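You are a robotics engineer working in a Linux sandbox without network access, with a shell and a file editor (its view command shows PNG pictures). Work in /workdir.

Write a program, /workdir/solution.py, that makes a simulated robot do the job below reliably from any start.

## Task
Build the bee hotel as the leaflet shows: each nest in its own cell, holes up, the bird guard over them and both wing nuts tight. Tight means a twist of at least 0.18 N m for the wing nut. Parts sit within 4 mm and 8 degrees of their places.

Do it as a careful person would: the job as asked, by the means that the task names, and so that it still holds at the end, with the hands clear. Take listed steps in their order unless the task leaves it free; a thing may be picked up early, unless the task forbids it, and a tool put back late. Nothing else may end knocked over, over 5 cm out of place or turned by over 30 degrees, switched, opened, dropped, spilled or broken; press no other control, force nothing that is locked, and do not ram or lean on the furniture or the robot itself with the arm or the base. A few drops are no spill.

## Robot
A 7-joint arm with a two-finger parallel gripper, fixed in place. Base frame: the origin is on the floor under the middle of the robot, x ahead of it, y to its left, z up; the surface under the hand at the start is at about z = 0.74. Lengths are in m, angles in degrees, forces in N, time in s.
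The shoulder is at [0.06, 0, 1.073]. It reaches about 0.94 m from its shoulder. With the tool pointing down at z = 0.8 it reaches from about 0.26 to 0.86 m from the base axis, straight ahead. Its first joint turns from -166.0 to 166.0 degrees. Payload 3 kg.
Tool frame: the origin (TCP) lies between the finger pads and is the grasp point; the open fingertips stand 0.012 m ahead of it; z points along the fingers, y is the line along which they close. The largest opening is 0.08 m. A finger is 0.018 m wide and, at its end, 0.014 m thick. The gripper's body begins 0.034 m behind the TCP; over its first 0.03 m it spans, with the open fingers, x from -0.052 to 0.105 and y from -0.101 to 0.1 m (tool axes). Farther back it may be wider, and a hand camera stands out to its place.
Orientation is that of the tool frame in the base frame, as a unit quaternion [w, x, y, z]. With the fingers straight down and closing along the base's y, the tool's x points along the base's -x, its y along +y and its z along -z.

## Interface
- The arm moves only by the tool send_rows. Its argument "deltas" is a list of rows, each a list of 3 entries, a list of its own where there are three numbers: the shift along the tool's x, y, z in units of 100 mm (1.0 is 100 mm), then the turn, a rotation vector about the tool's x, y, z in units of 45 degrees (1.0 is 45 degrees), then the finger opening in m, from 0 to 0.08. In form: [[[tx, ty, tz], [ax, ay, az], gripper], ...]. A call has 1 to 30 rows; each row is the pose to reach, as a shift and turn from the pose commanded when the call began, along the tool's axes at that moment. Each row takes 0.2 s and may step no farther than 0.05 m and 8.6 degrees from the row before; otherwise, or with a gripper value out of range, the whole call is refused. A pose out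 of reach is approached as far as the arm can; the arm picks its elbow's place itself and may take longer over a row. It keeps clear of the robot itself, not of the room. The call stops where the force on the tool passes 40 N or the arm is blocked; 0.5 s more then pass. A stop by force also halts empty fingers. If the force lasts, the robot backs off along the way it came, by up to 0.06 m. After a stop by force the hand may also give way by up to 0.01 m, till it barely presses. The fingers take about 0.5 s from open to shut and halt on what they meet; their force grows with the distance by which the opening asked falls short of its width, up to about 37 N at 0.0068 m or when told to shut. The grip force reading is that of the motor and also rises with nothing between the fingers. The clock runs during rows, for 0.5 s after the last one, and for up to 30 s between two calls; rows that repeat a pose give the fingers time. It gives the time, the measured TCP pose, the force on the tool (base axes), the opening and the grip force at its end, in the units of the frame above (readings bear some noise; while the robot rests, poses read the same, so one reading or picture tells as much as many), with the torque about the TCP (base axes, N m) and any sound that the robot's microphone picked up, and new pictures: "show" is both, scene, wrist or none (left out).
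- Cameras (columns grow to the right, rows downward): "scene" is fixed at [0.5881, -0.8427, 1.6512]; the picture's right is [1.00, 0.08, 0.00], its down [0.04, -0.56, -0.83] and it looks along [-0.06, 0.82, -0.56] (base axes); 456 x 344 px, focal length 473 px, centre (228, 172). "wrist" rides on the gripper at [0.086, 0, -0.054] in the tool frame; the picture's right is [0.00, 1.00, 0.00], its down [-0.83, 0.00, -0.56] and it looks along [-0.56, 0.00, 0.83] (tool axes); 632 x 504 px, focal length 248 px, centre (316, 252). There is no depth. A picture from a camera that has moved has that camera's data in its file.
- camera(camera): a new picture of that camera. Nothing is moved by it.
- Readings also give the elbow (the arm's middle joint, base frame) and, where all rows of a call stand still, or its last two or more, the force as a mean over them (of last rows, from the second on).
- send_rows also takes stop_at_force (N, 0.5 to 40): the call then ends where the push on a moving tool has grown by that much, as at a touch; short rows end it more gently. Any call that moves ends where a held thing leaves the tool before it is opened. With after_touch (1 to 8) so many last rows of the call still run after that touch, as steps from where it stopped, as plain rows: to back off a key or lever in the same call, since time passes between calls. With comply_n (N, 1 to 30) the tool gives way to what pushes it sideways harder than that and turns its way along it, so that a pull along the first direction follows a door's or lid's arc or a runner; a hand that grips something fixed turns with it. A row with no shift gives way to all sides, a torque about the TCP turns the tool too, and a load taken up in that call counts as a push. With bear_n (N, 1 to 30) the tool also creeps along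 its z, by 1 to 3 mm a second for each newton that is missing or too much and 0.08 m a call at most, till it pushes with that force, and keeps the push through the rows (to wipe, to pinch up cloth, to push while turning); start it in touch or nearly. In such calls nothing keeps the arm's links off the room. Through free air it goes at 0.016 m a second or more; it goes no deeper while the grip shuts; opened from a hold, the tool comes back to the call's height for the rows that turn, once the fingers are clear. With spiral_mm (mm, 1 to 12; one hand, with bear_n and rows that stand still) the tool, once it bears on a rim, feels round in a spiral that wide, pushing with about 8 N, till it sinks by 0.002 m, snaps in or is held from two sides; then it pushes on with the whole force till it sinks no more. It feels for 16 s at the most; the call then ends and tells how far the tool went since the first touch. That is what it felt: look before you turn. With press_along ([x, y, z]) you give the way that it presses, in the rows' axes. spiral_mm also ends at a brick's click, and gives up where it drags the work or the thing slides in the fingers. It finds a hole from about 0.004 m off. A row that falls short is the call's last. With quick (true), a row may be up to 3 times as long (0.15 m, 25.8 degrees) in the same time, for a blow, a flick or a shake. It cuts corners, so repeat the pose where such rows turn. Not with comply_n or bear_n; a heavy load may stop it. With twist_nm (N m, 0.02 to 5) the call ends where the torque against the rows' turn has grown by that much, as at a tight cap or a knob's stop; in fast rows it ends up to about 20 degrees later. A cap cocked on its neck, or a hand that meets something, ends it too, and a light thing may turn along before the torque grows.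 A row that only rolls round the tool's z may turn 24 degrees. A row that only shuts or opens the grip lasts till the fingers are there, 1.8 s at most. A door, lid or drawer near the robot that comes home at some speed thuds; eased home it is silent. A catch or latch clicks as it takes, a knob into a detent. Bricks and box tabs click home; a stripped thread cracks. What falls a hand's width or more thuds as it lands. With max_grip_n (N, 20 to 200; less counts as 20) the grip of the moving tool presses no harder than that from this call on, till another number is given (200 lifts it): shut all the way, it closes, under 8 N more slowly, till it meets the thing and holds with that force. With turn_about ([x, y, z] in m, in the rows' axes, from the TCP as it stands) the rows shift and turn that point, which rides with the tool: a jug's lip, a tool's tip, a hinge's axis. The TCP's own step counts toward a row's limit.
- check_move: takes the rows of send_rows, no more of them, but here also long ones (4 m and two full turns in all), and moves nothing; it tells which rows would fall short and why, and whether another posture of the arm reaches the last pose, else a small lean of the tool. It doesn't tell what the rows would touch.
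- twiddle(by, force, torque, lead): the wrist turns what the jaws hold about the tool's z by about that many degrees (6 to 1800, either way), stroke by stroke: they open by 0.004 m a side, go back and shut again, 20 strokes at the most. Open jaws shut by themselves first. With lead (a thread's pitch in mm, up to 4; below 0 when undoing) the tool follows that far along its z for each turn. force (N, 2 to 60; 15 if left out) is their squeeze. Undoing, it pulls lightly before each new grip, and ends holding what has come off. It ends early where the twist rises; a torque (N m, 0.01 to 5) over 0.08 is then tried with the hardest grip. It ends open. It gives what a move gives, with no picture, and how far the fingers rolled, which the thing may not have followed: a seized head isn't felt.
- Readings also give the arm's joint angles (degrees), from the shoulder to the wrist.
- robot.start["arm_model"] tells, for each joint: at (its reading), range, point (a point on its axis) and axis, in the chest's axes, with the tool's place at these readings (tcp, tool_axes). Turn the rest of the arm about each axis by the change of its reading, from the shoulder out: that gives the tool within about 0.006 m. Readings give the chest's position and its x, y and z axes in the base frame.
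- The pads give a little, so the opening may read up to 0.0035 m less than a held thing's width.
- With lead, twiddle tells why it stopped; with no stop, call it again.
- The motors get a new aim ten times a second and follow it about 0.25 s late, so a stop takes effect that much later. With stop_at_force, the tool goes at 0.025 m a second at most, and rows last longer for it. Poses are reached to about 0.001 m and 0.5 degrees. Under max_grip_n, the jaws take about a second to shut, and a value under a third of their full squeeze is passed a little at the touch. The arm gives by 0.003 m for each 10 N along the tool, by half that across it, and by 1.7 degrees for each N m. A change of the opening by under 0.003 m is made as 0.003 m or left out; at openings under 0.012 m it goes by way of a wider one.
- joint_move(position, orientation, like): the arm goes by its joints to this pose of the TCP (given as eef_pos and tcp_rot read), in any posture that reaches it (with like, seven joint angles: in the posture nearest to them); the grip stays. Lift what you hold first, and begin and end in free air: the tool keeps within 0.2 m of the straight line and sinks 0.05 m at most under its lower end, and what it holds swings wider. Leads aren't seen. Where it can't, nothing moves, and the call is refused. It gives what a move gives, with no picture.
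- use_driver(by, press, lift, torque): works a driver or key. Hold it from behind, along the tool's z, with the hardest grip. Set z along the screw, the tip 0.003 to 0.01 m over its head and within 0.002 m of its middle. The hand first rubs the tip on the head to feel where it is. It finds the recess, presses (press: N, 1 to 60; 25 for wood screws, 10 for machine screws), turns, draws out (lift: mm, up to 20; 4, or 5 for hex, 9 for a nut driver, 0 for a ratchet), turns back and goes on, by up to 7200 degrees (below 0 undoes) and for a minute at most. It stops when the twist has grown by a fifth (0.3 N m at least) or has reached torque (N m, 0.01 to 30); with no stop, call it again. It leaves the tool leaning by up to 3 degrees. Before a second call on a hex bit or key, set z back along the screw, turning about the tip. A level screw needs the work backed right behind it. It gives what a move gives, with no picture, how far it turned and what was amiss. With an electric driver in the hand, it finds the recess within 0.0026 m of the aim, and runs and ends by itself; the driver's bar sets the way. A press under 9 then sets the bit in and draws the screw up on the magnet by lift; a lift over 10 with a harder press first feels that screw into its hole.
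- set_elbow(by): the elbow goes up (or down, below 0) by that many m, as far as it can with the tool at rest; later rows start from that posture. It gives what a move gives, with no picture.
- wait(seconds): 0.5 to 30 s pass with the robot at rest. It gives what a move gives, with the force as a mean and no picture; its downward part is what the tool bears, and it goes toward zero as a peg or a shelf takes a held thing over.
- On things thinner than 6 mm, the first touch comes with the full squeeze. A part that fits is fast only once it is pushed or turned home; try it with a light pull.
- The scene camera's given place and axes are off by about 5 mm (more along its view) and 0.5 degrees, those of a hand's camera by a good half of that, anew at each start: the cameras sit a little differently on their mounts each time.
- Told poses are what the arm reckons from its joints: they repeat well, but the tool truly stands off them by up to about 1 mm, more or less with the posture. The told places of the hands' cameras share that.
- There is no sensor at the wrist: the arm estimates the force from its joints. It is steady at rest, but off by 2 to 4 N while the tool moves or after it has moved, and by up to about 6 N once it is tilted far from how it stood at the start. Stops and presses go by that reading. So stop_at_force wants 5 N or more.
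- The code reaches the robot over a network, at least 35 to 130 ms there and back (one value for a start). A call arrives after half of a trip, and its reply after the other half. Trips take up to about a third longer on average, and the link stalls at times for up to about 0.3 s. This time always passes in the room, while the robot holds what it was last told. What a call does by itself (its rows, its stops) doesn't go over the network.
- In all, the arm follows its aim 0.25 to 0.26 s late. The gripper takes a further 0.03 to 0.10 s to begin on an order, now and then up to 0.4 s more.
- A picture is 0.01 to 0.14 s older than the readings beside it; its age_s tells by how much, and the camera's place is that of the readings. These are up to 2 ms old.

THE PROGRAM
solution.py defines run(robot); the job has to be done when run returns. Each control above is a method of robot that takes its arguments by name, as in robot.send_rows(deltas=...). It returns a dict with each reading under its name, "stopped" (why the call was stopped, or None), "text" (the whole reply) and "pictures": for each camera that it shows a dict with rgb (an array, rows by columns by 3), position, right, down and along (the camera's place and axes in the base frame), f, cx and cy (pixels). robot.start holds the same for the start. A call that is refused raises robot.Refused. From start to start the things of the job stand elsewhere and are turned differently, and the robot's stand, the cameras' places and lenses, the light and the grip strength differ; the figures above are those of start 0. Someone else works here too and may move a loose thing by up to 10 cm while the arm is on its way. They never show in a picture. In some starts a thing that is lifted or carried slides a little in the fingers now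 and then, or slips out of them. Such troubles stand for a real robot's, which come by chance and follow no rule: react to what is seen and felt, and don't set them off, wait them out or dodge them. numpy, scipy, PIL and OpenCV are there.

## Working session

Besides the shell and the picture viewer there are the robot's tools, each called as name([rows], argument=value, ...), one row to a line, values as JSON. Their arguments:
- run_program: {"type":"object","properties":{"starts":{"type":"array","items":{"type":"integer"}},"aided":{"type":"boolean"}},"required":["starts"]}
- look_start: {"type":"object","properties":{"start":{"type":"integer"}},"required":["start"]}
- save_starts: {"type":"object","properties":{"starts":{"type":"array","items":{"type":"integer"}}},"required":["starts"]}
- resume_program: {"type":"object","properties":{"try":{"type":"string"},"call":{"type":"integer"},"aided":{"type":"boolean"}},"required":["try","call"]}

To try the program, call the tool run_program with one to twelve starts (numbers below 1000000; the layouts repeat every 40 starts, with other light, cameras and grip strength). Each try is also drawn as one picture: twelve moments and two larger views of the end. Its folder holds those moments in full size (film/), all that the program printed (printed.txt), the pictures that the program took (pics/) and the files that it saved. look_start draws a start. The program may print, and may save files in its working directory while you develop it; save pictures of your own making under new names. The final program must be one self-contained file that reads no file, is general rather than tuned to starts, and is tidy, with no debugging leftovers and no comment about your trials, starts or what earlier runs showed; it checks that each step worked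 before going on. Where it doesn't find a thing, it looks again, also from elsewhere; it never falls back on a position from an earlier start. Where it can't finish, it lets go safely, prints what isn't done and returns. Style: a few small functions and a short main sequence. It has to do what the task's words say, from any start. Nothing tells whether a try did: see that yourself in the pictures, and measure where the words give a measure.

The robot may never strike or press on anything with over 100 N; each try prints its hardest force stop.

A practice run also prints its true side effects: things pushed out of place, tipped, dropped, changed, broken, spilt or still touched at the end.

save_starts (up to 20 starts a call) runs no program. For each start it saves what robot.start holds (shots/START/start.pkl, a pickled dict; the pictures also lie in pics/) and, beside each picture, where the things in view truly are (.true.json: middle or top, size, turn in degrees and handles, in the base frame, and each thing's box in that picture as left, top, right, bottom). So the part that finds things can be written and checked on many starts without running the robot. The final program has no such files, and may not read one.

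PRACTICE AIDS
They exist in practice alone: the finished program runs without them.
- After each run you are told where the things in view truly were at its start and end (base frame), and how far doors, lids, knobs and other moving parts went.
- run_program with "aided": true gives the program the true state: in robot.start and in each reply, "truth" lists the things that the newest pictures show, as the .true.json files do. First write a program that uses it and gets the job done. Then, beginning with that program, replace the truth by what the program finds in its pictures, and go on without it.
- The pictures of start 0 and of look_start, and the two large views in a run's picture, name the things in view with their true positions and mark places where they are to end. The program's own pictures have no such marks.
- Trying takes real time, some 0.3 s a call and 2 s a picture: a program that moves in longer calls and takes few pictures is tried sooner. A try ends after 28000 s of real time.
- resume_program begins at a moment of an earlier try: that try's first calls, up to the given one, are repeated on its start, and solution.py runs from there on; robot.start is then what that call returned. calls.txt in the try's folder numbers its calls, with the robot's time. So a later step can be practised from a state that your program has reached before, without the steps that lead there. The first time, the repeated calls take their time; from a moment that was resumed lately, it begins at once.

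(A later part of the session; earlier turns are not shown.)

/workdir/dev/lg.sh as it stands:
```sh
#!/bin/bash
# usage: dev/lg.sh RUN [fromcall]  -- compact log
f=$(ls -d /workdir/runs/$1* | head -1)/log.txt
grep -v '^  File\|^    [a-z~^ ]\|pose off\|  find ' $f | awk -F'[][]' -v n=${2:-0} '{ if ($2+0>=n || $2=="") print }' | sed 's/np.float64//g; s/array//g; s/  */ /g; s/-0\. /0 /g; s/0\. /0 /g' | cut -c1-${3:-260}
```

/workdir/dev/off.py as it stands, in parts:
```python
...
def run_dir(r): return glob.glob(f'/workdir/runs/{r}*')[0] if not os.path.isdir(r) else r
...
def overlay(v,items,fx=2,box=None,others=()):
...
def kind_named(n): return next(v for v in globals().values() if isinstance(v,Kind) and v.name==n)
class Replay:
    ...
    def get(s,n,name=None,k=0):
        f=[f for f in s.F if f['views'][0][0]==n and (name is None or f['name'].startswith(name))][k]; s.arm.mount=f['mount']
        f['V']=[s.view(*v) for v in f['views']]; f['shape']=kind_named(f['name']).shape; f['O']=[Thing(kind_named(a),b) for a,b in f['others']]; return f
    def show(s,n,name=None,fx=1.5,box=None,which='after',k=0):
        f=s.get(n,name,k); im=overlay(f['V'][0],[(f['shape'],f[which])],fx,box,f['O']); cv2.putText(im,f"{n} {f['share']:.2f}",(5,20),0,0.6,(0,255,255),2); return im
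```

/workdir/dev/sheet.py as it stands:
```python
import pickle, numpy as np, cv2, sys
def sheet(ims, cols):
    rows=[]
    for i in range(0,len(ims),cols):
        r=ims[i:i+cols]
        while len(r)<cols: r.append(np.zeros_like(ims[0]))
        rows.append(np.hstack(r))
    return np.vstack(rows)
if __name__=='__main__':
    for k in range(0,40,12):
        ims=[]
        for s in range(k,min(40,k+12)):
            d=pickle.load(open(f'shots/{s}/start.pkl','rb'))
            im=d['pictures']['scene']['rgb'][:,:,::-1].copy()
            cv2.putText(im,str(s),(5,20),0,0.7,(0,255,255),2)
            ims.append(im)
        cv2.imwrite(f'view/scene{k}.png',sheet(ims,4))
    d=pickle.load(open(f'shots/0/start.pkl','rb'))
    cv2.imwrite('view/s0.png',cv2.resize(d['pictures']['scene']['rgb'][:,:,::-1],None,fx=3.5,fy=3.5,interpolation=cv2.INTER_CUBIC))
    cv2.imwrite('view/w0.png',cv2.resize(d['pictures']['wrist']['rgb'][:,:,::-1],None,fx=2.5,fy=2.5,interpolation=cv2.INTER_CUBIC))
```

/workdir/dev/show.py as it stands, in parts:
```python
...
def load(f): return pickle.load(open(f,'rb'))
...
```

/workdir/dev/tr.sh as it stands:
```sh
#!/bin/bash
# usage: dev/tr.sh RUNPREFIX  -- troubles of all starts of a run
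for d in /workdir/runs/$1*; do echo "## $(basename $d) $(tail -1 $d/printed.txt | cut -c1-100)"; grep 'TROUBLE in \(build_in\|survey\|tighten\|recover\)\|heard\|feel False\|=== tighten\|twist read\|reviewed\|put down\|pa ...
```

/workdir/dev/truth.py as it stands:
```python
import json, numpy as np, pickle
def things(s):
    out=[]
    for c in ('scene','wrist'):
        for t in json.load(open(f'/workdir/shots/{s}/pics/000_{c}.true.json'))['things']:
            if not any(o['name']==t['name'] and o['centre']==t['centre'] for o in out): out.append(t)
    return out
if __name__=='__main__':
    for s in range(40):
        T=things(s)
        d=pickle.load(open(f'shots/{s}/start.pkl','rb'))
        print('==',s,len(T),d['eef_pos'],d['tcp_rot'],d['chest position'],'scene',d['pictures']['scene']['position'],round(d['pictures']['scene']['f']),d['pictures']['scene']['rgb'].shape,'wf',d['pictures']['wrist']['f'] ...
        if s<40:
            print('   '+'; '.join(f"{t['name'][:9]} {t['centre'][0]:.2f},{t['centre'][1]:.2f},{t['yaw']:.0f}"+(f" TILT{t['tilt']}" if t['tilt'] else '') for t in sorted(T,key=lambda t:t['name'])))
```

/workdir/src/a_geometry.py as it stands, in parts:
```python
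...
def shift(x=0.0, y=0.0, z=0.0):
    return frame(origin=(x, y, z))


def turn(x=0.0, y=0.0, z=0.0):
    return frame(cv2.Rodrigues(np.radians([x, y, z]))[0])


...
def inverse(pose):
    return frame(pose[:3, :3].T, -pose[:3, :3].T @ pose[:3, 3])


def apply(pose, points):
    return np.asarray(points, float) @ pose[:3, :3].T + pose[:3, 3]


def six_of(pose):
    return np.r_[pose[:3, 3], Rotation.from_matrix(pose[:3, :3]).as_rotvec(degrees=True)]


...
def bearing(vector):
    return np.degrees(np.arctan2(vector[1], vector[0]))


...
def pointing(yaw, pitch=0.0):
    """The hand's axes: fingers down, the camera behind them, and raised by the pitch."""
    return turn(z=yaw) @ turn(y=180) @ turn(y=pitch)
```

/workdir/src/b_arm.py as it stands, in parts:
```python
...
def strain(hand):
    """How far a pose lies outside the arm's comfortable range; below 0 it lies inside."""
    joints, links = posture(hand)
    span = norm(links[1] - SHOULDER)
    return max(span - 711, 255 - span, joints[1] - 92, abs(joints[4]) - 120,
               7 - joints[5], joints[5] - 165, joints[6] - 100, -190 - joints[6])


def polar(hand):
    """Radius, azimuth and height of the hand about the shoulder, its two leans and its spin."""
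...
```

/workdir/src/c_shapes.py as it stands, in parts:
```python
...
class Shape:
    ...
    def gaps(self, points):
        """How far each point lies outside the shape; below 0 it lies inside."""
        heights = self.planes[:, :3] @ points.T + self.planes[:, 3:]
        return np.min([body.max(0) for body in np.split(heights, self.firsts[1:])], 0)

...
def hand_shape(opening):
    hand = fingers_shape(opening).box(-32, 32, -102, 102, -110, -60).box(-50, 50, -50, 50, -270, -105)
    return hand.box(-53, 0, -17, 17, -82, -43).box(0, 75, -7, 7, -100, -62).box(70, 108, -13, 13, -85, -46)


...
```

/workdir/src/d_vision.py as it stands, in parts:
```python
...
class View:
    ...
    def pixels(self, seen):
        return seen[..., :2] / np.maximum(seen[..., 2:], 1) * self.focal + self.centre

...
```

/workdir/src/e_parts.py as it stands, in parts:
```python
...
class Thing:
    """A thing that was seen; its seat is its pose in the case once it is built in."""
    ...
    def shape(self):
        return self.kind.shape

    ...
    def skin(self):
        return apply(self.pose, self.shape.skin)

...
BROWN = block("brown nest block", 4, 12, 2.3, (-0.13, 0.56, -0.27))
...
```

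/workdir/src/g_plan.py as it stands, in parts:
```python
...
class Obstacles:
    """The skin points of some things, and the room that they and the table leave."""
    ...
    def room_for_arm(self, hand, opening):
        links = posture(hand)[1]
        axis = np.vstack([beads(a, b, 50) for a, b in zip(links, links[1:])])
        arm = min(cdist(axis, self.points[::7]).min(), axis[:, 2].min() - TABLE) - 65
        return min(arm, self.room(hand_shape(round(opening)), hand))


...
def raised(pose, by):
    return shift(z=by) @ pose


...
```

run_program(starts=[1,4,12,15,16,19], aided=true)

```text
start 1: the program ran to its end; ended at 880 s after 518 calls; force stops 0; side effects: none; picture: runs/022_start1/film.png
truly, at the start (base frame, m): bee hotel case middle [0.39, 0.511, 0.814], turned 50.0 degrees; long divider middle [0.516, 0.315, 0.79], turned -43.0 degrees; short divider middle [0.453, 0.289, 0.79], turned -43.0 degrees; spacer middle [0.303, 0.394, 0.759], turned -159.0 degrees; short divider middle [0.414, 0.246, 0.79], turned -43.0 degrees; spacer middle [0.427, 0.272, 0.774], turned -92.0 degrees; pale nest block middle [0.13, 0.566, 0.785], turned -43.0 degrees; reed bundle middle [0.148, 0.775, 0.785], turned -78.0 degrees; red nest block middle [0.058, 0.838, 0.785], turned 170.0 degrees; grey nest block middle [0.209, 0.628, 0.785], turned 119.0 degrees; brown nest block middle [0.316, 0.848, 0.785], turned 1.0 degrees; reed bundle middle [0.096, 0.691, 0.785], turned 44.0 degrees; nest log middle [0.265, 0.352, 0.785], turned -70.0 degrees; bird guard middle [0.717, 0.414, 0.748], turned -116.0 degrees; wing nut middle [0.567, 0.183, 0.772], turned -43.0 degrees; wing nut middle [0.528, 0.14, 0.772], turned -43.0 degrees
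truly, at the end (base frame, m): bee hotel case middle [0.39, 0.51, 0.814], turned 50.0 degrees; long divider middle [0.417, 0.487, 0.788], turned -130.0 degrees; short divider middle [0.435, 0.509, 0.788], turned -41.0 degrees; spacer middle [0.371, 0.527, 0.842], turned 91.0 degrees; short divider middle [0.398, 0.465, 0.788], turned -40.0 degrees; spacer middle [0.463, 0.448, 0.842], turned -71.0 degrees; pale nest block middle [0.357, 0.461, 0.798], turned -131.0 degrees; reed bundle middle [0.476, 0.511, 0.798], turned -103.0 degrees; red nest block middle [0.432, 0.551, 0.798], turned 140.0 degrees; grey nest block middle [0.401, 0.425, 0.798], turned 140.0 degrees; brown nest block middle [0.439, 0.467, 0.798], turned 49.0 degrees; reed bundle middle [0.394, 0.507, 0.798], turned -104.0 degrees; nest log middle [0.347, 0.547, 0.798], turned -71.0 degrees; bird guard middle [0.417, 0.487, 0.869], turned -131.0 degrees; wing nut middle [0.37, 0.527, 0.888], turned -149.0 degrees; wing nut middle [0.463, 0.448, 0.888], turned 174.0 degrees
done

start 4: the program ran to its end; ended at 868 s after 489 calls; force stops 0; side effects: none; picture: runs/022_start4/film.png
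truly, at the start (base frame, m): bee hotel case middle [0.66, 0.111, 0.814], turned 1.0 degrees; long divider middle [0.597, -0.16, 0.79], turned -90.0 degrees; short divider middle [0.535, -0.132, 0.79], turned -90.0 degrees; spacer middle [0.443, -0.206, 0.759], turned -160.0 degrees; short divider middle [0.477, -0.132, 0.79], turned -90.0 degrees; spacer middle [0.419, -0.305, 0.759], turned -31.0 degrees; pale nest block middle [0.781, 0.443, 0.785], turned -112.0 degrees; reed bundle middle [0.514, 0.579, 0.785], turned 58.0 degrees; red nest block middle [0.614, 0.466, 0.785], turned 111.0 degrees; grey nest block middle [0.559, 0.375, 0.785], turned -86.0 degrees; brown nest block middle [0.692, 0.348, 0.785], turned 0.0 degrees; reed bundle middle [0.565, 0.292, 0.785], turned -110.0 degrees; nest log middle [0.74, 0.578, 0.785], turned 79.0 degrees; bird guard middle [0.803, -0.17, 0.748], turned -95.0 degrees; wing nut middle [0.535, -0.288, 0.772], turned -90.0 degrees; wing nut middle [0.477, -0.288, 0.772], turned -90.0 degrees
truly, at the end (base frame, m): bee hotel case middle [0.66, 0.11, 0.814], turned 2.0 degrees; long divider middle [0.661, 0.075, 0.788], turned -178.0 degrees; short divider middle [0.631, 0.074, 0.788], turned -88.0 degrees; short divider middle [0.69, 0.075, 0.788], turned -88.0 degrees; spacer middle [0.662, 0.014, 0.842], turned 24.0 degrees; pale nest block middle [0.601, 0.102, 0.798], turned -178.0 degrees; reed bundle middle [0.658, 0.103, 0.798], turned -90.0 degrees; red nest block middle [0.717, 0.106, 0.798], turned 2.0 degrees; grey nest block middle [0.603, 0.044, 0.798], turned -89.0 degrees; brown nest block middle [0.662, 0.045, 0.798], turned 2.0 degrees; reed bundle middle [0.719, 0.047, 0.798], turned -138.0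 degrees; nest log middle [0.656, 0.169, 0.798], turned -57.0 degrees; bird guard middle [0.66, 0.075, 0.869], turned 1.0 degrees; wing nut middle [0.659, 0.136, 0.888], turned 143.0 degrees; wing nut middle [0.662, 0.014, 0.888], turned 133.0 degrees; leaflet middle [0.931, 0.173, 0.873], turned -95.0 degrees
done

start 12: the program ran to its end; ended at 471 s after 250 calls; force stops 0; side effects: none; picture: runs/022_start12/film.png
truly, at the start (base frame, m): bee hotel case middle [0.307, 0.317, 0.814], turned 46.0 degrees; long divider middle [0.555, 0.142, 0.79], turned -51.0 degrees; short divider middle [0.489, 0.125, 0.79], turned -51.0 degrees; spacer middle [0.524, 0.368, 0.75], turned -31.0 degrees; short divider middle [0.444, 0.089, 0.79], turned -51.0 degrees; spacer middle [0.469, 0.21, 0.759], turned -48.0 degrees; pale nest block middle [0.231, 0.631, 0.785], turned -11.0 degrees; reed bundle middle [0.014, 0.673, 0.785], turned 163.0 degrees; red nest block middle [0.128, 0.498, 0.785], turned 98.0 degrees; grey nest block middle [0.372, 0.616, 0.785], turned -118.0 degrees; brown nest block middle [0.204, 0.455, 0.785], turned 56.0 degrees; reed bundle middle [0.381, 0.46, 0.785], turned -136.0 degrees; nest log middle [0.273, 0.526, 0.785], turned 19.0 degrees; bird guard middle [0.601, 0.336, 0.748], turned -42.0 degrees; wing nut middle [0.587, 0.003, 0.772], turned -51.0 degrees; wing nut middle [0.541, -0.033, 0.772], turned -51.0 degrees
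truly, at the end (base frame, m): bee hotel case middle [0.307, 0.316, 0.814], turned 46.0 degrees; long divider middle [0.333, 0.292, 0.788], turned -134.0 degrees; short divider middle [0.353, 0.313, 0.788], turned -44.0 degrees; spacer middle [0.522, 0.371, 0.75], turned -45.0 degrees; short divider middle [0.312, 0.271, 0.788], turned -44.0 degrees; spacer middle [0.377, 0.25, 0.842], turned -85.0 degrees; pale nest block middle [0.231, 0.631, 0.785], turned -11.0 degrees; reed bundle middle [0.014, 0.673, 0.785], turned 163.0 degrees; red nest block middle [0.128, 0.498, 0.785], turned 98.0 degrees; grey nest block middle [0.372, 0.616, 0.785], turned -118.0 degrees; brown nest block middle [0.204, 0.455, 0.785], turned 56.0 degrees; reed bundle middle [0.381, 0.46, 0.785], turned -136.0 degrees; nest log middle [0.273, 0.526, 0.785], turned 19.0 degrees; bird guard middle [0.598, 0.337, 0.748], turned -43.0 degrees; wing nut middle [0.587, 0.003, 0.772], turned -51.0 degrees; wing nut middle [0.541, -0.033, 0.772], turned -51.0 degrees
<run_path>.Trouble: the fingers missed the spacer

start 15: the program ran to its end; ended at 389 s after 226 calls; force stops 0; side effects: none; picture: runs/022_start15/film.png
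truly, at the start (base frame, m): bee hotel case middle [0.479, 0.433, 0.814], turned -41.0 degrees; long divider middle [0.636, 0.152, 0.79], turned -46.0 degrees; short divider middle [0.571, 0.13, 0.79], turned -46.0 degrees; spacer middle [0.766, 0.132, 0.759], turned -49.0 degrees; short divider middle [0.53, 0.089, 0.79], turned -46.0 degrees; spacer middle [0.598, 0.061, 0.774], turned 116.0 degrees; pale nest block middle [0.275, 0.314, 0.785], turned 19.0 degrees; reed bundle middle [0.363, 0.631, 0.785], turned 81.0 degrees; red nest block middle [0.396, 0.792, 0.785], turned 116.0 degrees; grey nest block middle [0.157, 0.47, 0.785], turned -38.0 degrees; brown nest block middle [0.492, 0.742, 0.785], turned 49.0 degrees; reed bundle middle [0.063, 0.613, 0.785], turned -161.0 degrees; nest log middle [0.407, 0.265, 0.785], turned -48.0 degrees; bird guard middle [0.704, 0.251, 0.748], turned -45.0 degrees; wing nut middle [0.679, 0.017, 0.772], turned -46.0 degrees; wing nut middle [0.638, -0.023, 0.772], turned -46.0 degrees
truly, at the end (base frame, m): bee hotel case middle [0.479, 0.433, 0.814], turned -41.0 degrees; long divider middle [0.456, 0.406, 0.788], turned -41.0 degrees; short divider middle [0.434, 0.425, 0.788], turned -131.0 degrees; spacer middle [0.496, 0.452, 0.842], turned -21.0 degrees; short divider middle [0.478, 0.387, 0.788], turned -131.0 degrees; spacer middle [0.416, 0.361, 0.842], turned 159.0 degrees; pale nest block middle [0.431, 0.466, 0.798], turned 48.0 degrees; reed bundle middle [0.363, 0.631, 0.785], turned 81.0 degrees; red nest block middle [0.519, 0.388, 0.798], turned -41.0 degrees; grey nest block middle [0.157, 0.47, 0.785], turned -38.0 degrees; brown nest block middle [0.492, 0.742, 0.785], turned 49.0 degrees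; reed bundle middle [0.476, 0.427, 0.798], turned -97.0 degrees; nest log middle [0.519, 0.473, 0.798], turned -58.0 degrees; bird guard middle [0.704, 0.251, 0.748], turned -45.0 degrees; wing nut middle [0.679, 0.017, 0.772], turned -46.0 degrees; wing nut middle [0.638, -0.023, 0.772], turned -46.0 degrees
IndexError: list index out of range

start 16: the program ran to its end; ended at 1035 s after 616 calls; force stops 0; side effects: hotel spacer1 on the floor; picture: runs/022_start16/film.png
truly, at the start (base frame, m): bee hotel case middle [0.49, 0.479, 0.814], turned -33.0 degrees; long divider middle [0.603, 0.238, 0.79], turned -40.0 degrees; short divider middle [0.541, 0.209, 0.79], turned -40.0 degrees; spacer middle [0.382, 0.243, 0.759], turned 157.0 degrees; short divider middle [0.504, 0.165, 0.79], turned -40.0 degrees; spacer middle [0.465, 0.118, 0.746], turned -41.0 degrees; pale nest block middle [0.389, 0.711, 0.785], turned 4.0 degrees; reed bundle middle [0.061, 0.618, 0.785], turned 27.0 degrees; red nest block middle [0.258, 0.408, 0.785], turned 135.0 degrees; grey nest block middle [0.314, 0.64, 0.785], turned -55.0 degrees; brown nest block middle [0.233, 0.782, 0.785], turned 15.0 degrees; reed bundle middle [0.362, 0.305, 0.785], turned 168.0 degrees; nest log middle [0.09, 0.714, 0.785], turned 60.0 degrees; bird guard middle [0.805, 0.322, 0.748], turned -80.0 degrees; wing nut middle [0.661, 0.109, 0.772], turned -40.0 degrees; wing nut middle [0.624, 0.064, 0.772], turned -40.0 degrees
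truly, at the end (base frame, m): bee hotel case middle [0.49, 0.479, 0.814], turned -33.0 degrees; long divider middle [0.471, 0.449, 0.788], turned -32.0 degrees; short divider middle [0.447, 0.465, 0.788], turned -123.0 degrees; spacer middle [0.439, 0.398, 0.842], turned -85.0 degrees; short divider middle [0.496, 0.433, 0.788], turned -123.0 degrees; spacer middle [0.275, 0.067, 0.006], turned -87.0 degrees; pale nest block middle [0.389, 0.711, 0.785], turned 4.0 degrees; reed bundle middle [0.061, 0.618, 0.785], turned 27.0 degrees; red nest block middle [0.258, 0.408, 0.785], turned 135.0 degrees; grey nest block middle [0.314, 0.64, 0.785], turned -55.0 degrees; brown nest block middle [0.233, 0.782, 0.785], turned 15.0 degrees; reed bundle middle [0.362, 0.305, 0.785], turned 168.0 degrees; nest log middle [0.09, 0.714, 0.785], turned 60.0 degrees; bird guard middle [0.805, 0.322, 0.748], turned -80.0 degrees; wing nut middle [0.624, 0.064, 0.772], turned -40.0 degrees; divider board middle [0.586, 0.172, 0.754], turned -40.0 degrees
<run_path>.Trouble: the arm did not arrive (out of reach)

start 19: the program ran to its end; ended at 368 s after 203 calls; force stops 0; side effects: none; picture: runs/022_start19/film.png
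truly, at the start (base frame, m): bee hotel case middle [0.407, 0.443, 0.814], turned -119.0 degrees; long divider middle [0.503, 0.191, 0.79], turned -42.0 degrees; short divider middle [0.44, 0.164, 0.79], turned -42.0 degrees; spacer middle [0.548, 0.25, 0.746], turned -113.0 degrees; short divider middle [0.401, 0.121, 0.79], turned -42.0 degrees; spacer middle [0.531, -0.063, 0.759], turned -125.0 degrees; pale nest block middle [0.293, 0.309, 0.785], turned -44.0 degrees; reed bundle middle [0.064, 0.455, 0.785], turned -149.0 degrees; red nest block middle [0.299, 0.741, 0.785], turned -61.0 degrees; grey nest block middle [0.252, 0.555, 0.785], turned -81.0 degrees; brown nest block middle [0.063, 0.584, 0.785], turned -104.0 degrees; reed bundle middle [-0.032, 0.564, 0.785], turned -55.0 degrees; nest log middle [0.141, 0.393, 0.785], turned -2.0 degrees; bird guard middle [0.672, 0.237, 0.748], turned -19.0 degrees; wing nut middle [0.556, 0.058, 0.772], turned -42.0 degrees; wing nut middle [0.517, 0.016, 0.772], turned -42.0 degrees
truly, at the end (base frame, m): bee hotel case middle [0.407, 0.443, 0.814], turned -119.0 degrees; long divider middle [0.376, 0.46, 0.788], turned -119.0 degrees; short divider middle [0.391, 0.485, 0.788], turned -29.0 degrees; spacer middle [0.523, 0.324, 0.746], turned -121.0 degrees; short divider middle [0.362, 0.435, 0.788], turned -29.0 degrees; spacer middle [0.323, 0.49, 0.842], turned -38.0 degrees; pale nest block middle [0.293, 0.309, 0.785], turned -44.0 degrees; reed bundle middle [0.064, 0.455, 0.785], turned -149.0 degrees; red nest block middle [0.299, 0.741, 0.785], turned -61.0 degrees; grey nest block middle [0.252, 0.555, 0.785], turned -81.0 degrees; brown nest block middle [0.063, 0.584, 0.785], turned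 -104.0 degrees; reed bundle middle [-0.032, 0.564, 0.785], turned -55.0 degrees; nest log middle [0.141, 0.393, 0.785], turned -2.0 degrees; bird guard middle [0.672, 0.237, 0.748], turned -19.0 degrees; wing nut middle [0.556, 0.058, 0.772], turned -42.0 degrees; wing nut middle [0.517, 0.016, 0.772], turned -42.0 degrees
<run_path>.Trouble: the spacer is not where it was
```

```bash
cd /workdir; dev/tr.sh 022
```

```text
## 022_start1 done
[156] build_in : the reed bundle is not where it was|[164] reviewed [ 96.07 691.18 863.97] lost [] |[180] feel False left [0.69 0.42 1.53] |[382] twist reading 0.03 gap 15.6 z 135.5 |[384] twist reading -0.01 gap 25.7 z 135.5 |[389] twist reading 0.05 gap 15.1 z 135.9 |[391] twist reading -0.08 gap 26.2 z 135.9 |[394] twist reading 0.0 gap 15.1 z 135.9 |[396] twist reading -0.13 gap 26.2 z 135.9 |[399] twist reading 0.04 gap 15.4 z 136.0 |[401] twist reading -0.1 gap 26.4 z 136.0 |[404] twist reading 0.05 gap 15.1 z 136.0 |[406] twist reading -0.05 gap 26.2 z 136.0 |[409] twist reading 0.11 gap 15.6 z 136.0 |[411] twist reading -0.04 gap 25.7 z 136.0 |[414] twist reading 0.21 gap 15.8 z 136.0 |[416] twist reading -0.1 gap 25.9 z 136.0 |[418] === tighten True z=136.0 t=700.5 |[492] twist reading -0.1 gap 15.6 z 135.3 |[494] twist reading -0.18 gap 25.7 z 135.3 |[499] twist reading 0.15 gap 15.1 z 135.5 |[501] twist reading 0.03 gap 26.2 z 135.5 |[504] twist reading 0.17 gap 15.1 z 135.4 |[506] twist reading 0.0 gap 26.2 z 135.4 |
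## 022_start12 <run_path>.Trouble: the fingers missed the spacer
[103] build_in : the fingers missed the spacer|[111] reviewed [518.56 359.72 765.7 ] lost [] |[118] feel False left [ 3.05 1.5 14.07] |[118] build_in : the fingers met something at the spacer|[126] reviewed [517.9 365. 779.9] lost [] |[134] build_in : the fingers missed the spacer|[143] reviewed [527.42 378.56 790.35] lost [] |[151] build_in : the fingers missed the spacer|[159] reviewed [515.08 363.38 765.59] lost [] |[166] feel False left [-0.93 -0.34 59.52] |[166] build_in : the fingers met something at the spacer|[174] reviewed [511.8 367.5 825.3] lost [] |[182] build_in : the fingers missed the spacer|[191] reviewed [526.25 382.75 765.98] lost [] |[199] build_in : the fingers missed the spacer|[208] reviewed [529.6 377.58 790.29] lost [] |[216] build_in : the fingers missed the spacer|[225] reviewed [529.6 377.67 790.61] lost [] |[233] build_in : the fingers missed the spacer|[242] reviewed [529.3 377.51 790.05] lost [] |[250] build_in : the fingers missed the spacer|
## 022_start15 IndexError: list index out of range
[187] build_in : the red nest block does not line up|[191] feel False left [-0.88 0.88 51.66] |[193] put down |[200] reviewed [518.77 389.12 912.32] lost ['red nest block'] |[206] reviewed [175.26 660.83 784.49] lost [] |[224] build_in : the hand can't get at the brown nest block|IndexError: list index out of range|
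## 022_start16 <run_path>.Trouble: the arm did not arrive (out of reach)
[106] build_in : the fingers missed the spacer|[107] heard: thud|[108] heard: thud|[114] reviewed [458.13 110.86 762.54] lost ['spacer'] |[121] reviewed [464.62 118.48 745.17] lost ['spacer'] |[171] build_in : the spacer is nowhere to be seen|[180] reviewed [ -48.79 614.77 1046.66] lost ['spacer'] |[187] reviewed [464.62 118.48 745.17] lost ['spacer'] |[237] build_in : the spacer is nowhere to be seen|[246] reviewed [ -48.33 615.76 1046.4 ] lost ['spacer'] |[253] reviewed [464.62 118.48 745.17] lost ['spacer'] |[303] build_in : the spacer is nowhere to be seen|[312] reviewed [ -48.87 616.57 1046.47] lost ['spacer'] |[319] reviewed [464.62 118.48 745.17] lost ['spacer'] |[369] build_in : the spacer is nowhere to be seen|[378] reviewed [ -49.19 615.51 1046.21] lost ['spacer'] |[385] reviewed [464.62 118.48 745.17] lost ['spacer'] |[435] build_in : the spacer is nowhere to be seen|[444] reviewed [ -49.5 616.16 1045.98] lost ['spacer'] |[451] reviewed [464.62 118.48 745.17] lost ['spacer'] |[501] build_in : the spacer is nowhere to be seen|[510] reviewed [ -48.87 616.28 1045.24] lost ['spacer'] |[517] reviewed [464.62 118.48 745.17] lost ['spacer'] |[567] build_in : the spacer is nowhere to be seen|
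## 022_start19 <run_path>.Trouble: the spacer is not where it was
[101] build_in : the spacer is not where it was|[109] reviewed [557.39 250.6 791.55] lost [] |[115] build_in : the spacer is not where it was|[123] reviewed [556.89 249.8 792.81] lost [] (2.1s)|[126] build_in : the spacer is not where it was|[134] reviewed [534.25 322.83 876.49] lost [] |[137] build_in : the spacer is not where it was|[145] reviewed [533.96 322.85 874.63] lost [] |[148] build_in : the spacer is not where it was|[156] reviewed [534.08 322.65 874.43] lost [] |[159] build_in : the spacer is not where it was|[167] reviewed [534.23 323.15 874.73] lost [] |[170] build_in : the spacer is not where it was|[178] reviewed [534.93 323.05 874.15] lost [] |[181] build_in : the spacer is not where it was|[189] reviewed [533.96 322.33 874.46] lost [] |[192] build_in : the spacer is not where it was|[200] reviewed [534.02 322.87 875.86] lost [] |[203] build_in : the spacer is not where it was|
## 022_start4 done
[164] build_in : there is no clear way for the arm|[169] feel False left [ 0.18 -0.69 66.91] |[171] put down |[178] reviewed [780.91 442.88 864. ] lost ['pale nest block'] |[185] reviewed [ 508.5 -498.48 784.8 ] lost [] |[353] twist reading -0.14 gap 15.9 z 137.9 |[355] twist reading -0.14 gap 25.9 z 137.9 |[374] twist reading 0.08 gap 15.2 z 135.5 |[376] twist reading 0.01 gap 26.3 z 135.5 |[381] twist reading -0.07 gap 15.2 z 135.1 |[383] twist reading -0.01 gap 26.3 z 135.1 |[386] twist reading 0.19 gap 15.5 z 135.1 |[388] twist reading -0.14 gap 25.5 z 135.1 |[390] === tighten True z=135.1 t=688.2 |[463] twist reading 0.13 gap 15.5 z 135.5 |[465] twist reading 0.01 gap 26.3 z 135.5 |[470] twist reading -0.03 gap 15.2 z 135.8 |[472] twist reading -0.08 gap 25.9 z 135.8 |[475] twist reading 0.02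 gap 15.2 z 135.8 |[477] twist reading -0.07 gap 25.9 z 135.8 |[480] twist reading 0.3 gap 15.2 z 135.8 |[482] twist reading 0.08 gap 26.3 z 135.8 |[485] twist reading 0.29 gap 15.5 z 135.8 |[487] twist reading -0.17 gap 25.5 z 135.8 |
```

```bash
cd /workdir && for s in 12 16 19; do echo "## $s"; grep 'find spacer' runs/022_start$s/log.txt | head -2 | cut -c1-170; dev/lg.sh 022_start$s 93 150 | grep -v 'fit [^s]\|fit short' | awk 'NR>3' | head -16; done; python - <<'EOF'
import sys; sys.path.insert(0,'dev')
from off import *
ims=[]
for s in (12,16,19):
    R=Replay(f'022_start{s}'); ns=sorted({f['views'][0][0] for f in R.F if f['name']=='spacer' and len(f['views'])==1 and abs(f['before'][2,2])<0.5})[:2]
    row=[]
    for n in ns:
        f=R.get(n,'spacer'); v=f['V'][0]; c=v.pixels(apply(inverse(v.camera),apply(f['after'],(0,0,19)))); x0,y0=np.clip(c-55,0,390+np.array([130,0])).astype(int); box=(x0,y0,x0+110,y0+110)
        row+= [overlay(v,[],3,box),R.show(n,'spacer',3,box)]
    ims.append(np.hstack(row))
cv2.imwrite('view/a.png',np.vstack(ims))
EOF
```

```text
## 12
[24]   find spacer (array([470., 209., 759.]), np.float64(1.0)) [(0.31, 0.6, 0.72), (0.2, 0.39, 0.71)]
[24]   find spacer (array([523., 369., 750.]), np.float64(0.0)) [(0.26, 0.54, 0.7), (0.24, 0.51, 0.68), (0.14, 0.44, 0.56)]
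[95] plan spacer [582.24 38.25 765.81 23.14 -23.85 15.95] g [15.69 4.2 29. ] skew [0 0 0.] (2.8s)
[97] fit spacer 0.54 [ 0.52 -0.33 0.08 0 0 0.54] [97]
[99] feel True left [0 0 0.] 
[100] fit spacer 0.86 [ 0.91 0.01 -0.39 0 0 0.03] [100]
[100] fit spacer 0.67 [-0.22 -0.36 0.2 0 0 0.08] [100, 97]
[102] feel True left [0 0 0.] 
[103] grip 0 gap 0.0 f 25.9 
[103] TROUBLE in build_in : the fingers missed the spacer
[104] grip 8.0 gap 7.9 f 0.0 
[111] fit spacer 0.56 [-2.07 2.59 0.5 0 0 2.96] [107, 109, 111]
[111] reviewed [518.56 359.72 765.7 ] lost [] 
[111] === recovered 
[111] plan spacer [582.99 38.39 766.2 24.54 -22.4 19.42] g [15.69 4.2 29. ] skew [0 0 0.] (3.4s)
[113] fit spacer 0.46 [-0.05 0.15 -0.11 0 0 -5.6 ] [113]
[115] feel True left [0 0 0.] 
[116] fit spacer 0.82 [-0.34 0.45 -0.38 0 0 -5.27] [116]
## 16
[24]   find spacer (array([382., 243., 759.]), np.float64(1.0)) [(0.42, 0.52, 0.9), (0.28, 0.34, 0.9), (0.07, 0.16, 0.65)]
[24]   find spacer (array([466., 117., 745.]), np.float64(-0.0)) [(0.21, 0.48, 0.66), (0.16, 0.48, 0.57), (0.08, 0.29, 0.51)]
[94] lined up rise 1 [549.15 46.52 925.03 -9.52 11.35 41.07] in case [ 0 -61. 82.5 0 0 120 ] 
[95] feel True left [ 0 0 0.] 
[96] grip 20.1 gap 20.2 f 0.0 
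[98] fit spacer 0.91 [ 0.27 0.27 0.51 0.38 -0.25 0 ] [98]
[98] === build_in spacer True t=173.7 
[98] plan spacer [414.49 15.27 762.74 29.38 -15.52 33.96] g [16.77 4.49 29. ] skew [0 0 0.] 
[100] fit spacer 0.63 [-1.96 1.91 0.44 0 0 -0.41] [100]
[102] feel True left [0 0 0.] 
[103] fit spacer 0.82 [-0.05 -1.57 -0.1 0 0 -3.25] [103]
[103] fit spacer 0.68 [ 0.79 0.95 -0.54 0 0 -0.02] [103, 100]
[105] feel True left [0 0 0.] 
[106] grip 0 gap 0.0 f 30.5 
[106] TROUBLE in build_in : the fingers missed the spacer
[107] CALL send_rows {} | eef_pos: [0.458, 0.1116, 0.7634] ; ft_force: [2.4, -2.7, 1.1] ; mean force: [2.34, -2.93, 1.43] ; opening: 0.0081 ; j: [7.1,
[107] grip 8.0 gap 8.1 f 0.0 
[108] CALL send_rows {} | eef_pos: [0.4575, 0.1109, 0.8923] ; ft_force: [2.8, -1.6, 0.1] ; opening: 0.0081 ; j: [7.2, -3.7, 4.3, 155.5, 70.5, 31.3, -9
## 19
[24]   find spacer (array([532., -61., 759.]), np.float64(1.0)) [(0.34, 0.62, 0.74), (0.27, 0.56, 0.69), (0.11, 0.44, 0.5)]
[24]   find spacer (array([548., 254., 746.]), np.float64(0.0)) [(0.16, 0.49, 0.56), (0.14, 0.49, 0.53), (0.06, 0.45, 0.36)]
[95] plan spacer [556.94 26.68 755.42 11.45 9.69 -49.77] g [-9.47 0 29. ] skew [0 0 0.] (2.1s)
[98] fit spacer 0.52 [-0.45 -0.36 0.58 0 0 1.29] [98]
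[100] feel True left [ 0 0 0.] 
[101] fit spacer 0.46 [-1.03 -1.9 -0.13 0 0 0.11] [101]
[101] TROUBLE in build_in : the spacer is not where it was
[102] grip 87.9 gap 79.9 f 0.0 
[109] fit spacer 0.48 [ 0.49 -0.07 1.19 0 0 -0.81] [105, 107, 109]
[109] reviewed [557.39 250.6 791.55] lost [] 
[109] === recovered 
[109] plan spacer [556.85 26.65 756.64 11.37 9.79 -49.26] g [-8.92 0 29. ] skew [0 0 0.] (2.3s)
[112] fit spacer 0.56 [-0.62 0.32 0.42 0 0 0.69] [112]
[114] feel True left [0 0 0.] 
[115] TRUE off spacer [-24.85 70.09 -2.14] at [0.523, 0.324, 0.746] tilt 90
[115] fit spacer 0.07 [ 0.59 0.43 0.01 0 0 0.82] [115]
[115] TROUBLE in build_in : the spacer is not where it was
[116] grip 87.9 gap 79.9 f 0.1 
```

View /workdir/view/a.png

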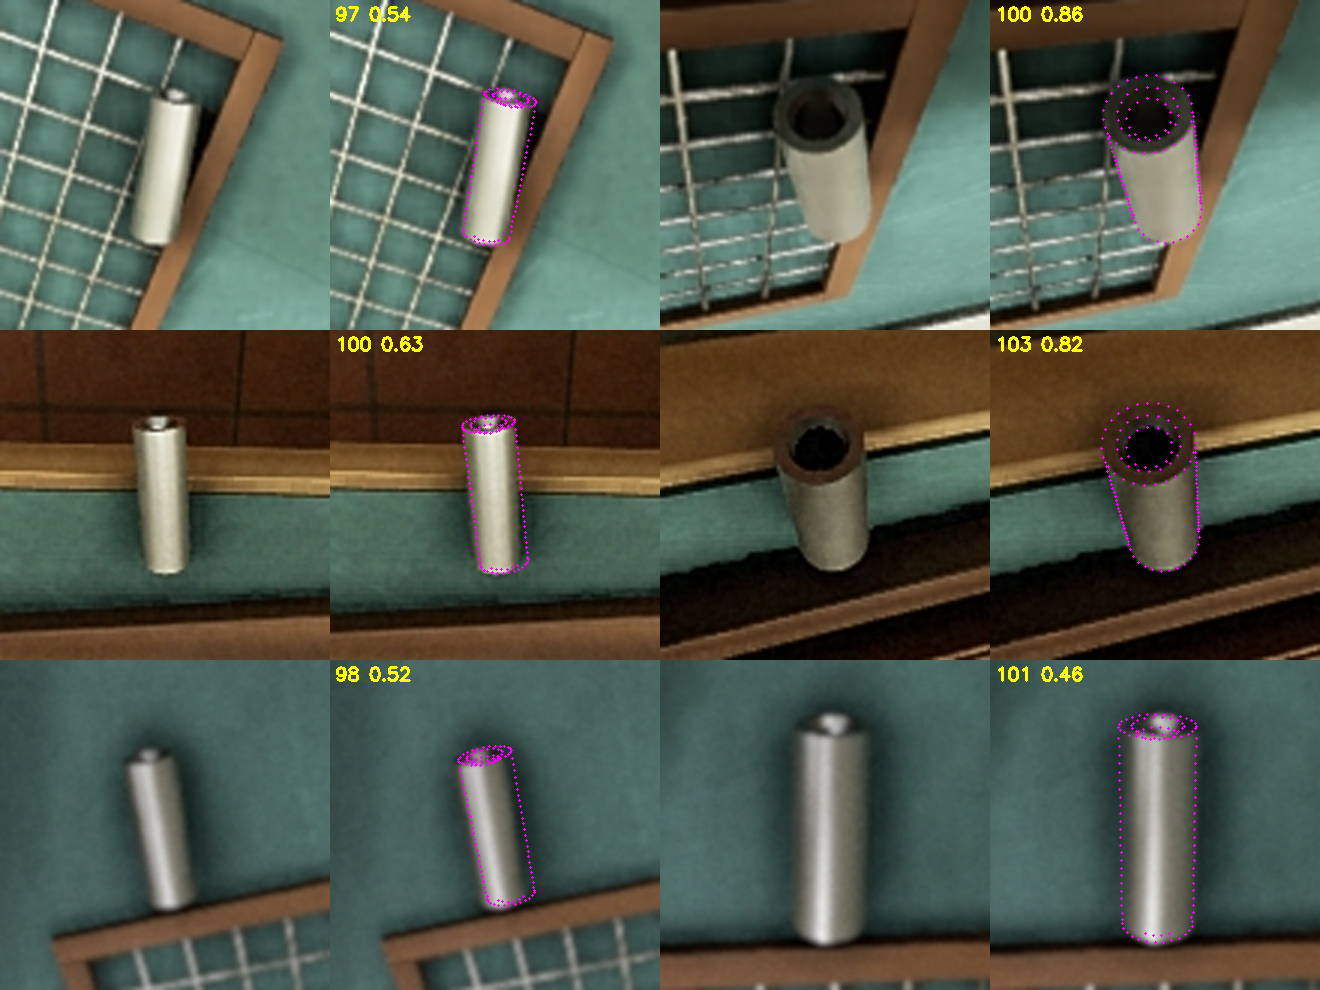

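```bash
cd /workdir && dev/lg.sh 022_start15 168 140 | grep -v TRUE | awk 'NR<30' | cut -c1-130; tail -12 runs/022_start15/log.txt | cut -c1-160 | grep -v '\^\^'; dev/lg.sh 022_start4 155 200| head -14 | grep -v ' fit '; dev/lg.sh 022_start19 123 150 | head -9;  dev/lg.sh 022_start1 150 150 | grep 'fit reed\|TRUE' | head -5; python - <<'EOF'
import sys; sys.path.insert(0,'dev')
from off import *
R=Replay('022_start19'); a=R.show(126,'spacer',1,(116,0,516,400))
R=Replay('022_start15'); n=[f['views'][0][0] for f in R.F if f['name'].startswith('red') and f['pivot'] is not None]; print(n)
b=R.show(n[4],'red',1,(116,70,516,470)); c=R.show(n[4],'case',1,(116,70,516,470))
cv2.imwrite('view/a.png',np.hstack([a,b,c]))
EOF
```

```text
[169] feel True left [0 0 0.] 
[170] fit red nest block 0.62 [-0.47 -0.14 0 0 0 -1.03] [170]
[170] fit red nest block 0.79 [ 0.4 0.11 0 0 0 0.93] [170, 167]
[172] feel True left [0 0 0.] 
[173] grip 0 gap 50.0 f 32.3 
[177] fit red nest block hand 0.78 [-0.57 0.13 0.49 0.12 0.08 0.12] [177]
[177] fit red nest block hand 0.70 [-0.6 0.19 -0.24 0.35 -1.5 -0.09] [177]
[177] fit case 0.83 [-0.54 -0.07 0 0 0 -0.16] [177]
[179] fit red nest block hand 0.75 [-0.06 0.01 0.01 0.04 0.19 -0.01] [179]
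[179] fit red nest block hand 0.74 [-0.07 0.41 -1.02 -0.09 -2.14 -1.12] [179]
[179] fit case 0.85 [-0.01 0.24 0 0 0 0.03] [179]
[181] fit red nest block hand 0.76 [-0.21 -0.06 -0.05 0.02 0.06 0.08] [181]
[181] fit red nest block hand 0.77 [-0.15 0.42 -1.12 -0.21 -2.27 -1.21] [181]
[181] fit case 0.90 [-0.06 -0.2 0 0 0 0 ] [181]
[183] fit red nest block hand 0.76 [-0.23 -0.01 -0.09 -0.01 0.15 -0.01] [183]
[183] fit red nest block hand 0.75 [-0.09 0.43 -1.27 -0.06 -2.36 -1.13] [183]
[183] fit case 0.92 [ 0.25 0.08 0 0 0 0 ] [183]
[185] fit red nest block hand 0.75 [-0.21 0 -0.3 0.05 -0.08 0.04] [185]
[185] fit red nest block hand 0.55 [ 0.07 -0.08 -1.38 0 -2.26 0.3 ] [185]
[185] fit case 0.88 [-0.32 0.03 0 0 0 0.01] [185]
[187] fit red nest block hand 0.72 [-0.22 -0.02 -0.37 0.03 -0.03 0.07] [187]
[187] fit red nest block hand 0.74 [-0.15 0.4 -1.45 -0.16 -2.4 -1.13] [187]
[187] fit case 0.94 [ 0.32 -0.05 0 0 0 0 ] [187]
[187] TROUBLE in line_up : the red nest block does not line up
[187] TROUBLE in build_in : the red nest block does not line up
[191] CALL send_rows {'stop_at_force': 8.0} | eef_pos: [0.1762, 0.6607, 0.8249] ; ft_force: [1.0, -0.1, -1.4] ; opening: 0.05 ; j:
[191] feel False left [-0.88 0.88 51.66] 
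[192] grip 58.0 gap 58.1 f 0.1 
[193] put down 
  File "solution.py", line 984, in review
    thing.lost = not self.refit(thing, views)
  File "solution.py", line 960, in refit
    pose, share = fit(thing.shape, thing.pose, views, slack, self.besides(thing))
  File "solution.py", line 1284, in fit
    _FITS.append(dict(name=_name(shape),before=pose,after=q,share=sh,slack=slack,pivot=pivot,views=[(v.n,v.hand,v.gap) for v in views],mount=views[0].arm.mount,
IndexError: list index out of range

[156] === build_in reed bundle True t=272.2 
[156] plan pale nest block [846.04 31.54 825. -24.08 -17.89 -53.39] g [ 0 0 85.] skew [0 0 0.] 
[162] feel True left [0 0 0.] 
[163] grip 0 gap 50.0 f 29.4 
[164] TROUBLE in line_up : there is no clear way for the arm
[164] TROUBLE in build_in : there is no clear way for the arm
[169] CALL send_rows {'stop_at_force': 8.0} | eef_pos: [0.5085, -0.4986, 0.8248] ; ft_force: [0.3, -1.8, -0.2] ; opening: 0.05 ; j: [5.8, 57.5, -51.9, 108.7, 35.2, 22.5, 44.0] ; stopped in row 9: the 
[169] feel False left [ 0.18 -0.69 66.91] 
[170] grip 58.0 gap 58.1 f 0.0 
[171] put down 
[123] TRUE off spacer [-24.85 70.09 -2.14] at [0.523, 0.324, 0.746] tilt 90
[123] fit divider board 0.69 [ 0.13 -0.08 0 0 0 0.01] [119, 121, 123]
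[123] fit bird guard 0.93 [ 0.06 -0.03 0 0 0 -0.02] [119, 121, 123]
[123] fit wing nut 0.84 [ 0.05 0.03 -0.11 0 0 0.17] [119, 121, 123]
[123] fit spacer 0.15 [ 6.87 -3.71 -1.7 0 0 2. ] [119, 121, 123]
[123] reviewed [556.89 249.8 792.81] lost [] (2.1s)
[123] === recovered (2.1s)
[123] plan spacer [571.81 34.28 758.26 27.18 12.69 -64.97] g [-9.89 0 29. ] skew [0 0 0.] 
[126] fit spacer 0.40 [-1.7 -0.51 -0.34 0 0 5.22] [126]
[154] fit reed bundle 0.77 [-0.29 0.58 0 0 0 0 ] [154]
[156] TRUE off reed bundle [51.64 83.71 0 ] at [0.148, 0.775, 0.785] tilt 0
[156] fit reed bundle 0.04 [ 0.71 -0.66 0 0 0 0 ] [156]
[160] TRUE off reed bundle [51.64 83.71 0 ] at [0.148, 0.775, 0.785] tilt 0
[162] TRUE off reed bundle [51.64 83.71 0 ] at [0.148, 0.775, 0.785] tilt 0
[177, 177, 179, 179, 181, 181, 183, 183, 185, 185, 187, 187, 217, 217, 219, 219]
```

View /workdir/view/a.png

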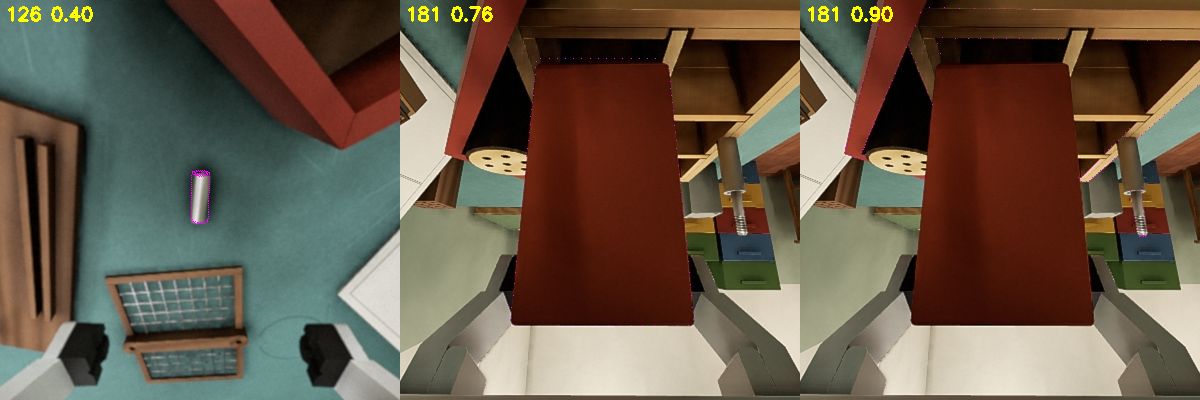

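```bash
cd /workdir && cat >> dev/off.py <<'EOF'
def load_state(r):
    st=pickle.load(open(run_dir(r)+'/state.pkl','rb')); return [Thing(kind_named(t[0]),*t[1:]) for t in st['things']],st
EOF
python - <<'EOF'
import sys; sys.path.insert(0,'dev')
from why import *
th,st=load_state('022_start15'); t=next(x for x in th if x.kind is BROWN); lf=th[1]
print('block in leaflet frame',six_of(inverse(lf.pose)@t.pose), polar(t.pose)[:2], bearing(lf.pose[:3,0]))
o=[x for x in th if x is not t]; ob=Obstacles(o); rows=[]
for tw,pitch,yaw,roll,dx,dz in product(t.kind.twins,(0,15,22,30,38,45,52,60,-22,-30,-38,-45,-52,-60),(0,-12,12,-22,22),(0,-10,10),(0,-12,12),(85,)):
    h=t.pose@tw@shift(dx,0,dz)@pointing(0,pitch)@turn(x=roll,z=yaw)
    s=max(strain(h),strain(raised(h,60)))
    if s<0:
        rm=ob.room_for_arm(h,62); loc=apply(inverse(h),lf.skin); i=hand_shape(62).gaps(loc).argmin()
        rows.append((round(rm,1),pitch,yaw,roll,dx,round(s),round(polar(h)[5]),loc[i].round(),lf.shape.skin[i].round()))
rows.sort(key=lambda r:-r[0])
for r in rows[:6]+[r for r in rows if r[2]==r[3]==0][:5]: print(r)
EOF
cp runs/022_start15/film/11*.png view/a.png
```

```text
block in leaflet frame [-299.28  100.64   -0.      0.     -0.     90.07] [858.8   59.79] -40.3221894239822
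(np.float64(15.0), 60, 0, -10, 12, -11, 164, array([-35.,  90., -19.]), array([-214.,   41.,   72.]))
(np.float64(14.6), 60, 12, -10, 12, -11, 152, array([ 33.,  85., -19.]), array([-214.,   66.,  115.]))
(np.float64(14.3), 52, 22, -10, 12, -11, 143, array([ 33.,  84., -20.]), array([-214.,   61.,  106.]))
(np.float64(13.2), 45, 22, -10, 12, -12, 144, array([ 34.,  84., -21.]), array([-214.,   64.,  111.]))
(np.float64(13.2), 60, 22, -10, 12, -11, 142, array([ 33.,  84., -19.]), array([-214.,   59.,  102.]))
(np.float64(12.9), 38, 22, -10, 12, -16, 144, array([ 34.,  84., -22.]), array([-214.,   66.,  115.]))
(np.float64(-7.6), -38, 0, 0, -12, -4, -10, array([-11., -93., -42.]), array([-206.,   72.,  125.]))
(np.float64(-7.6), 38, 0, 0, 12, -4, 170, array([ 11.,  93., -42.]), array([-206.,   72.,  125.]))
(np.float64(-9.2), -38, 0, 0, 12, -8, -10, array([ 12., -85., -50.]), array([-214.,   72.,  117.]))
(np.float64(-9.2), 38, 0, 0, -12, -8, 170, array([-12.,  85., -50.]), array([-214.,   72.,  117.]))
(np.float64(-9.8), -45, 0, 0, 12, -3, -10, array([ 10., -85., -50.]), array([-214.,   70.,  113.]))
```

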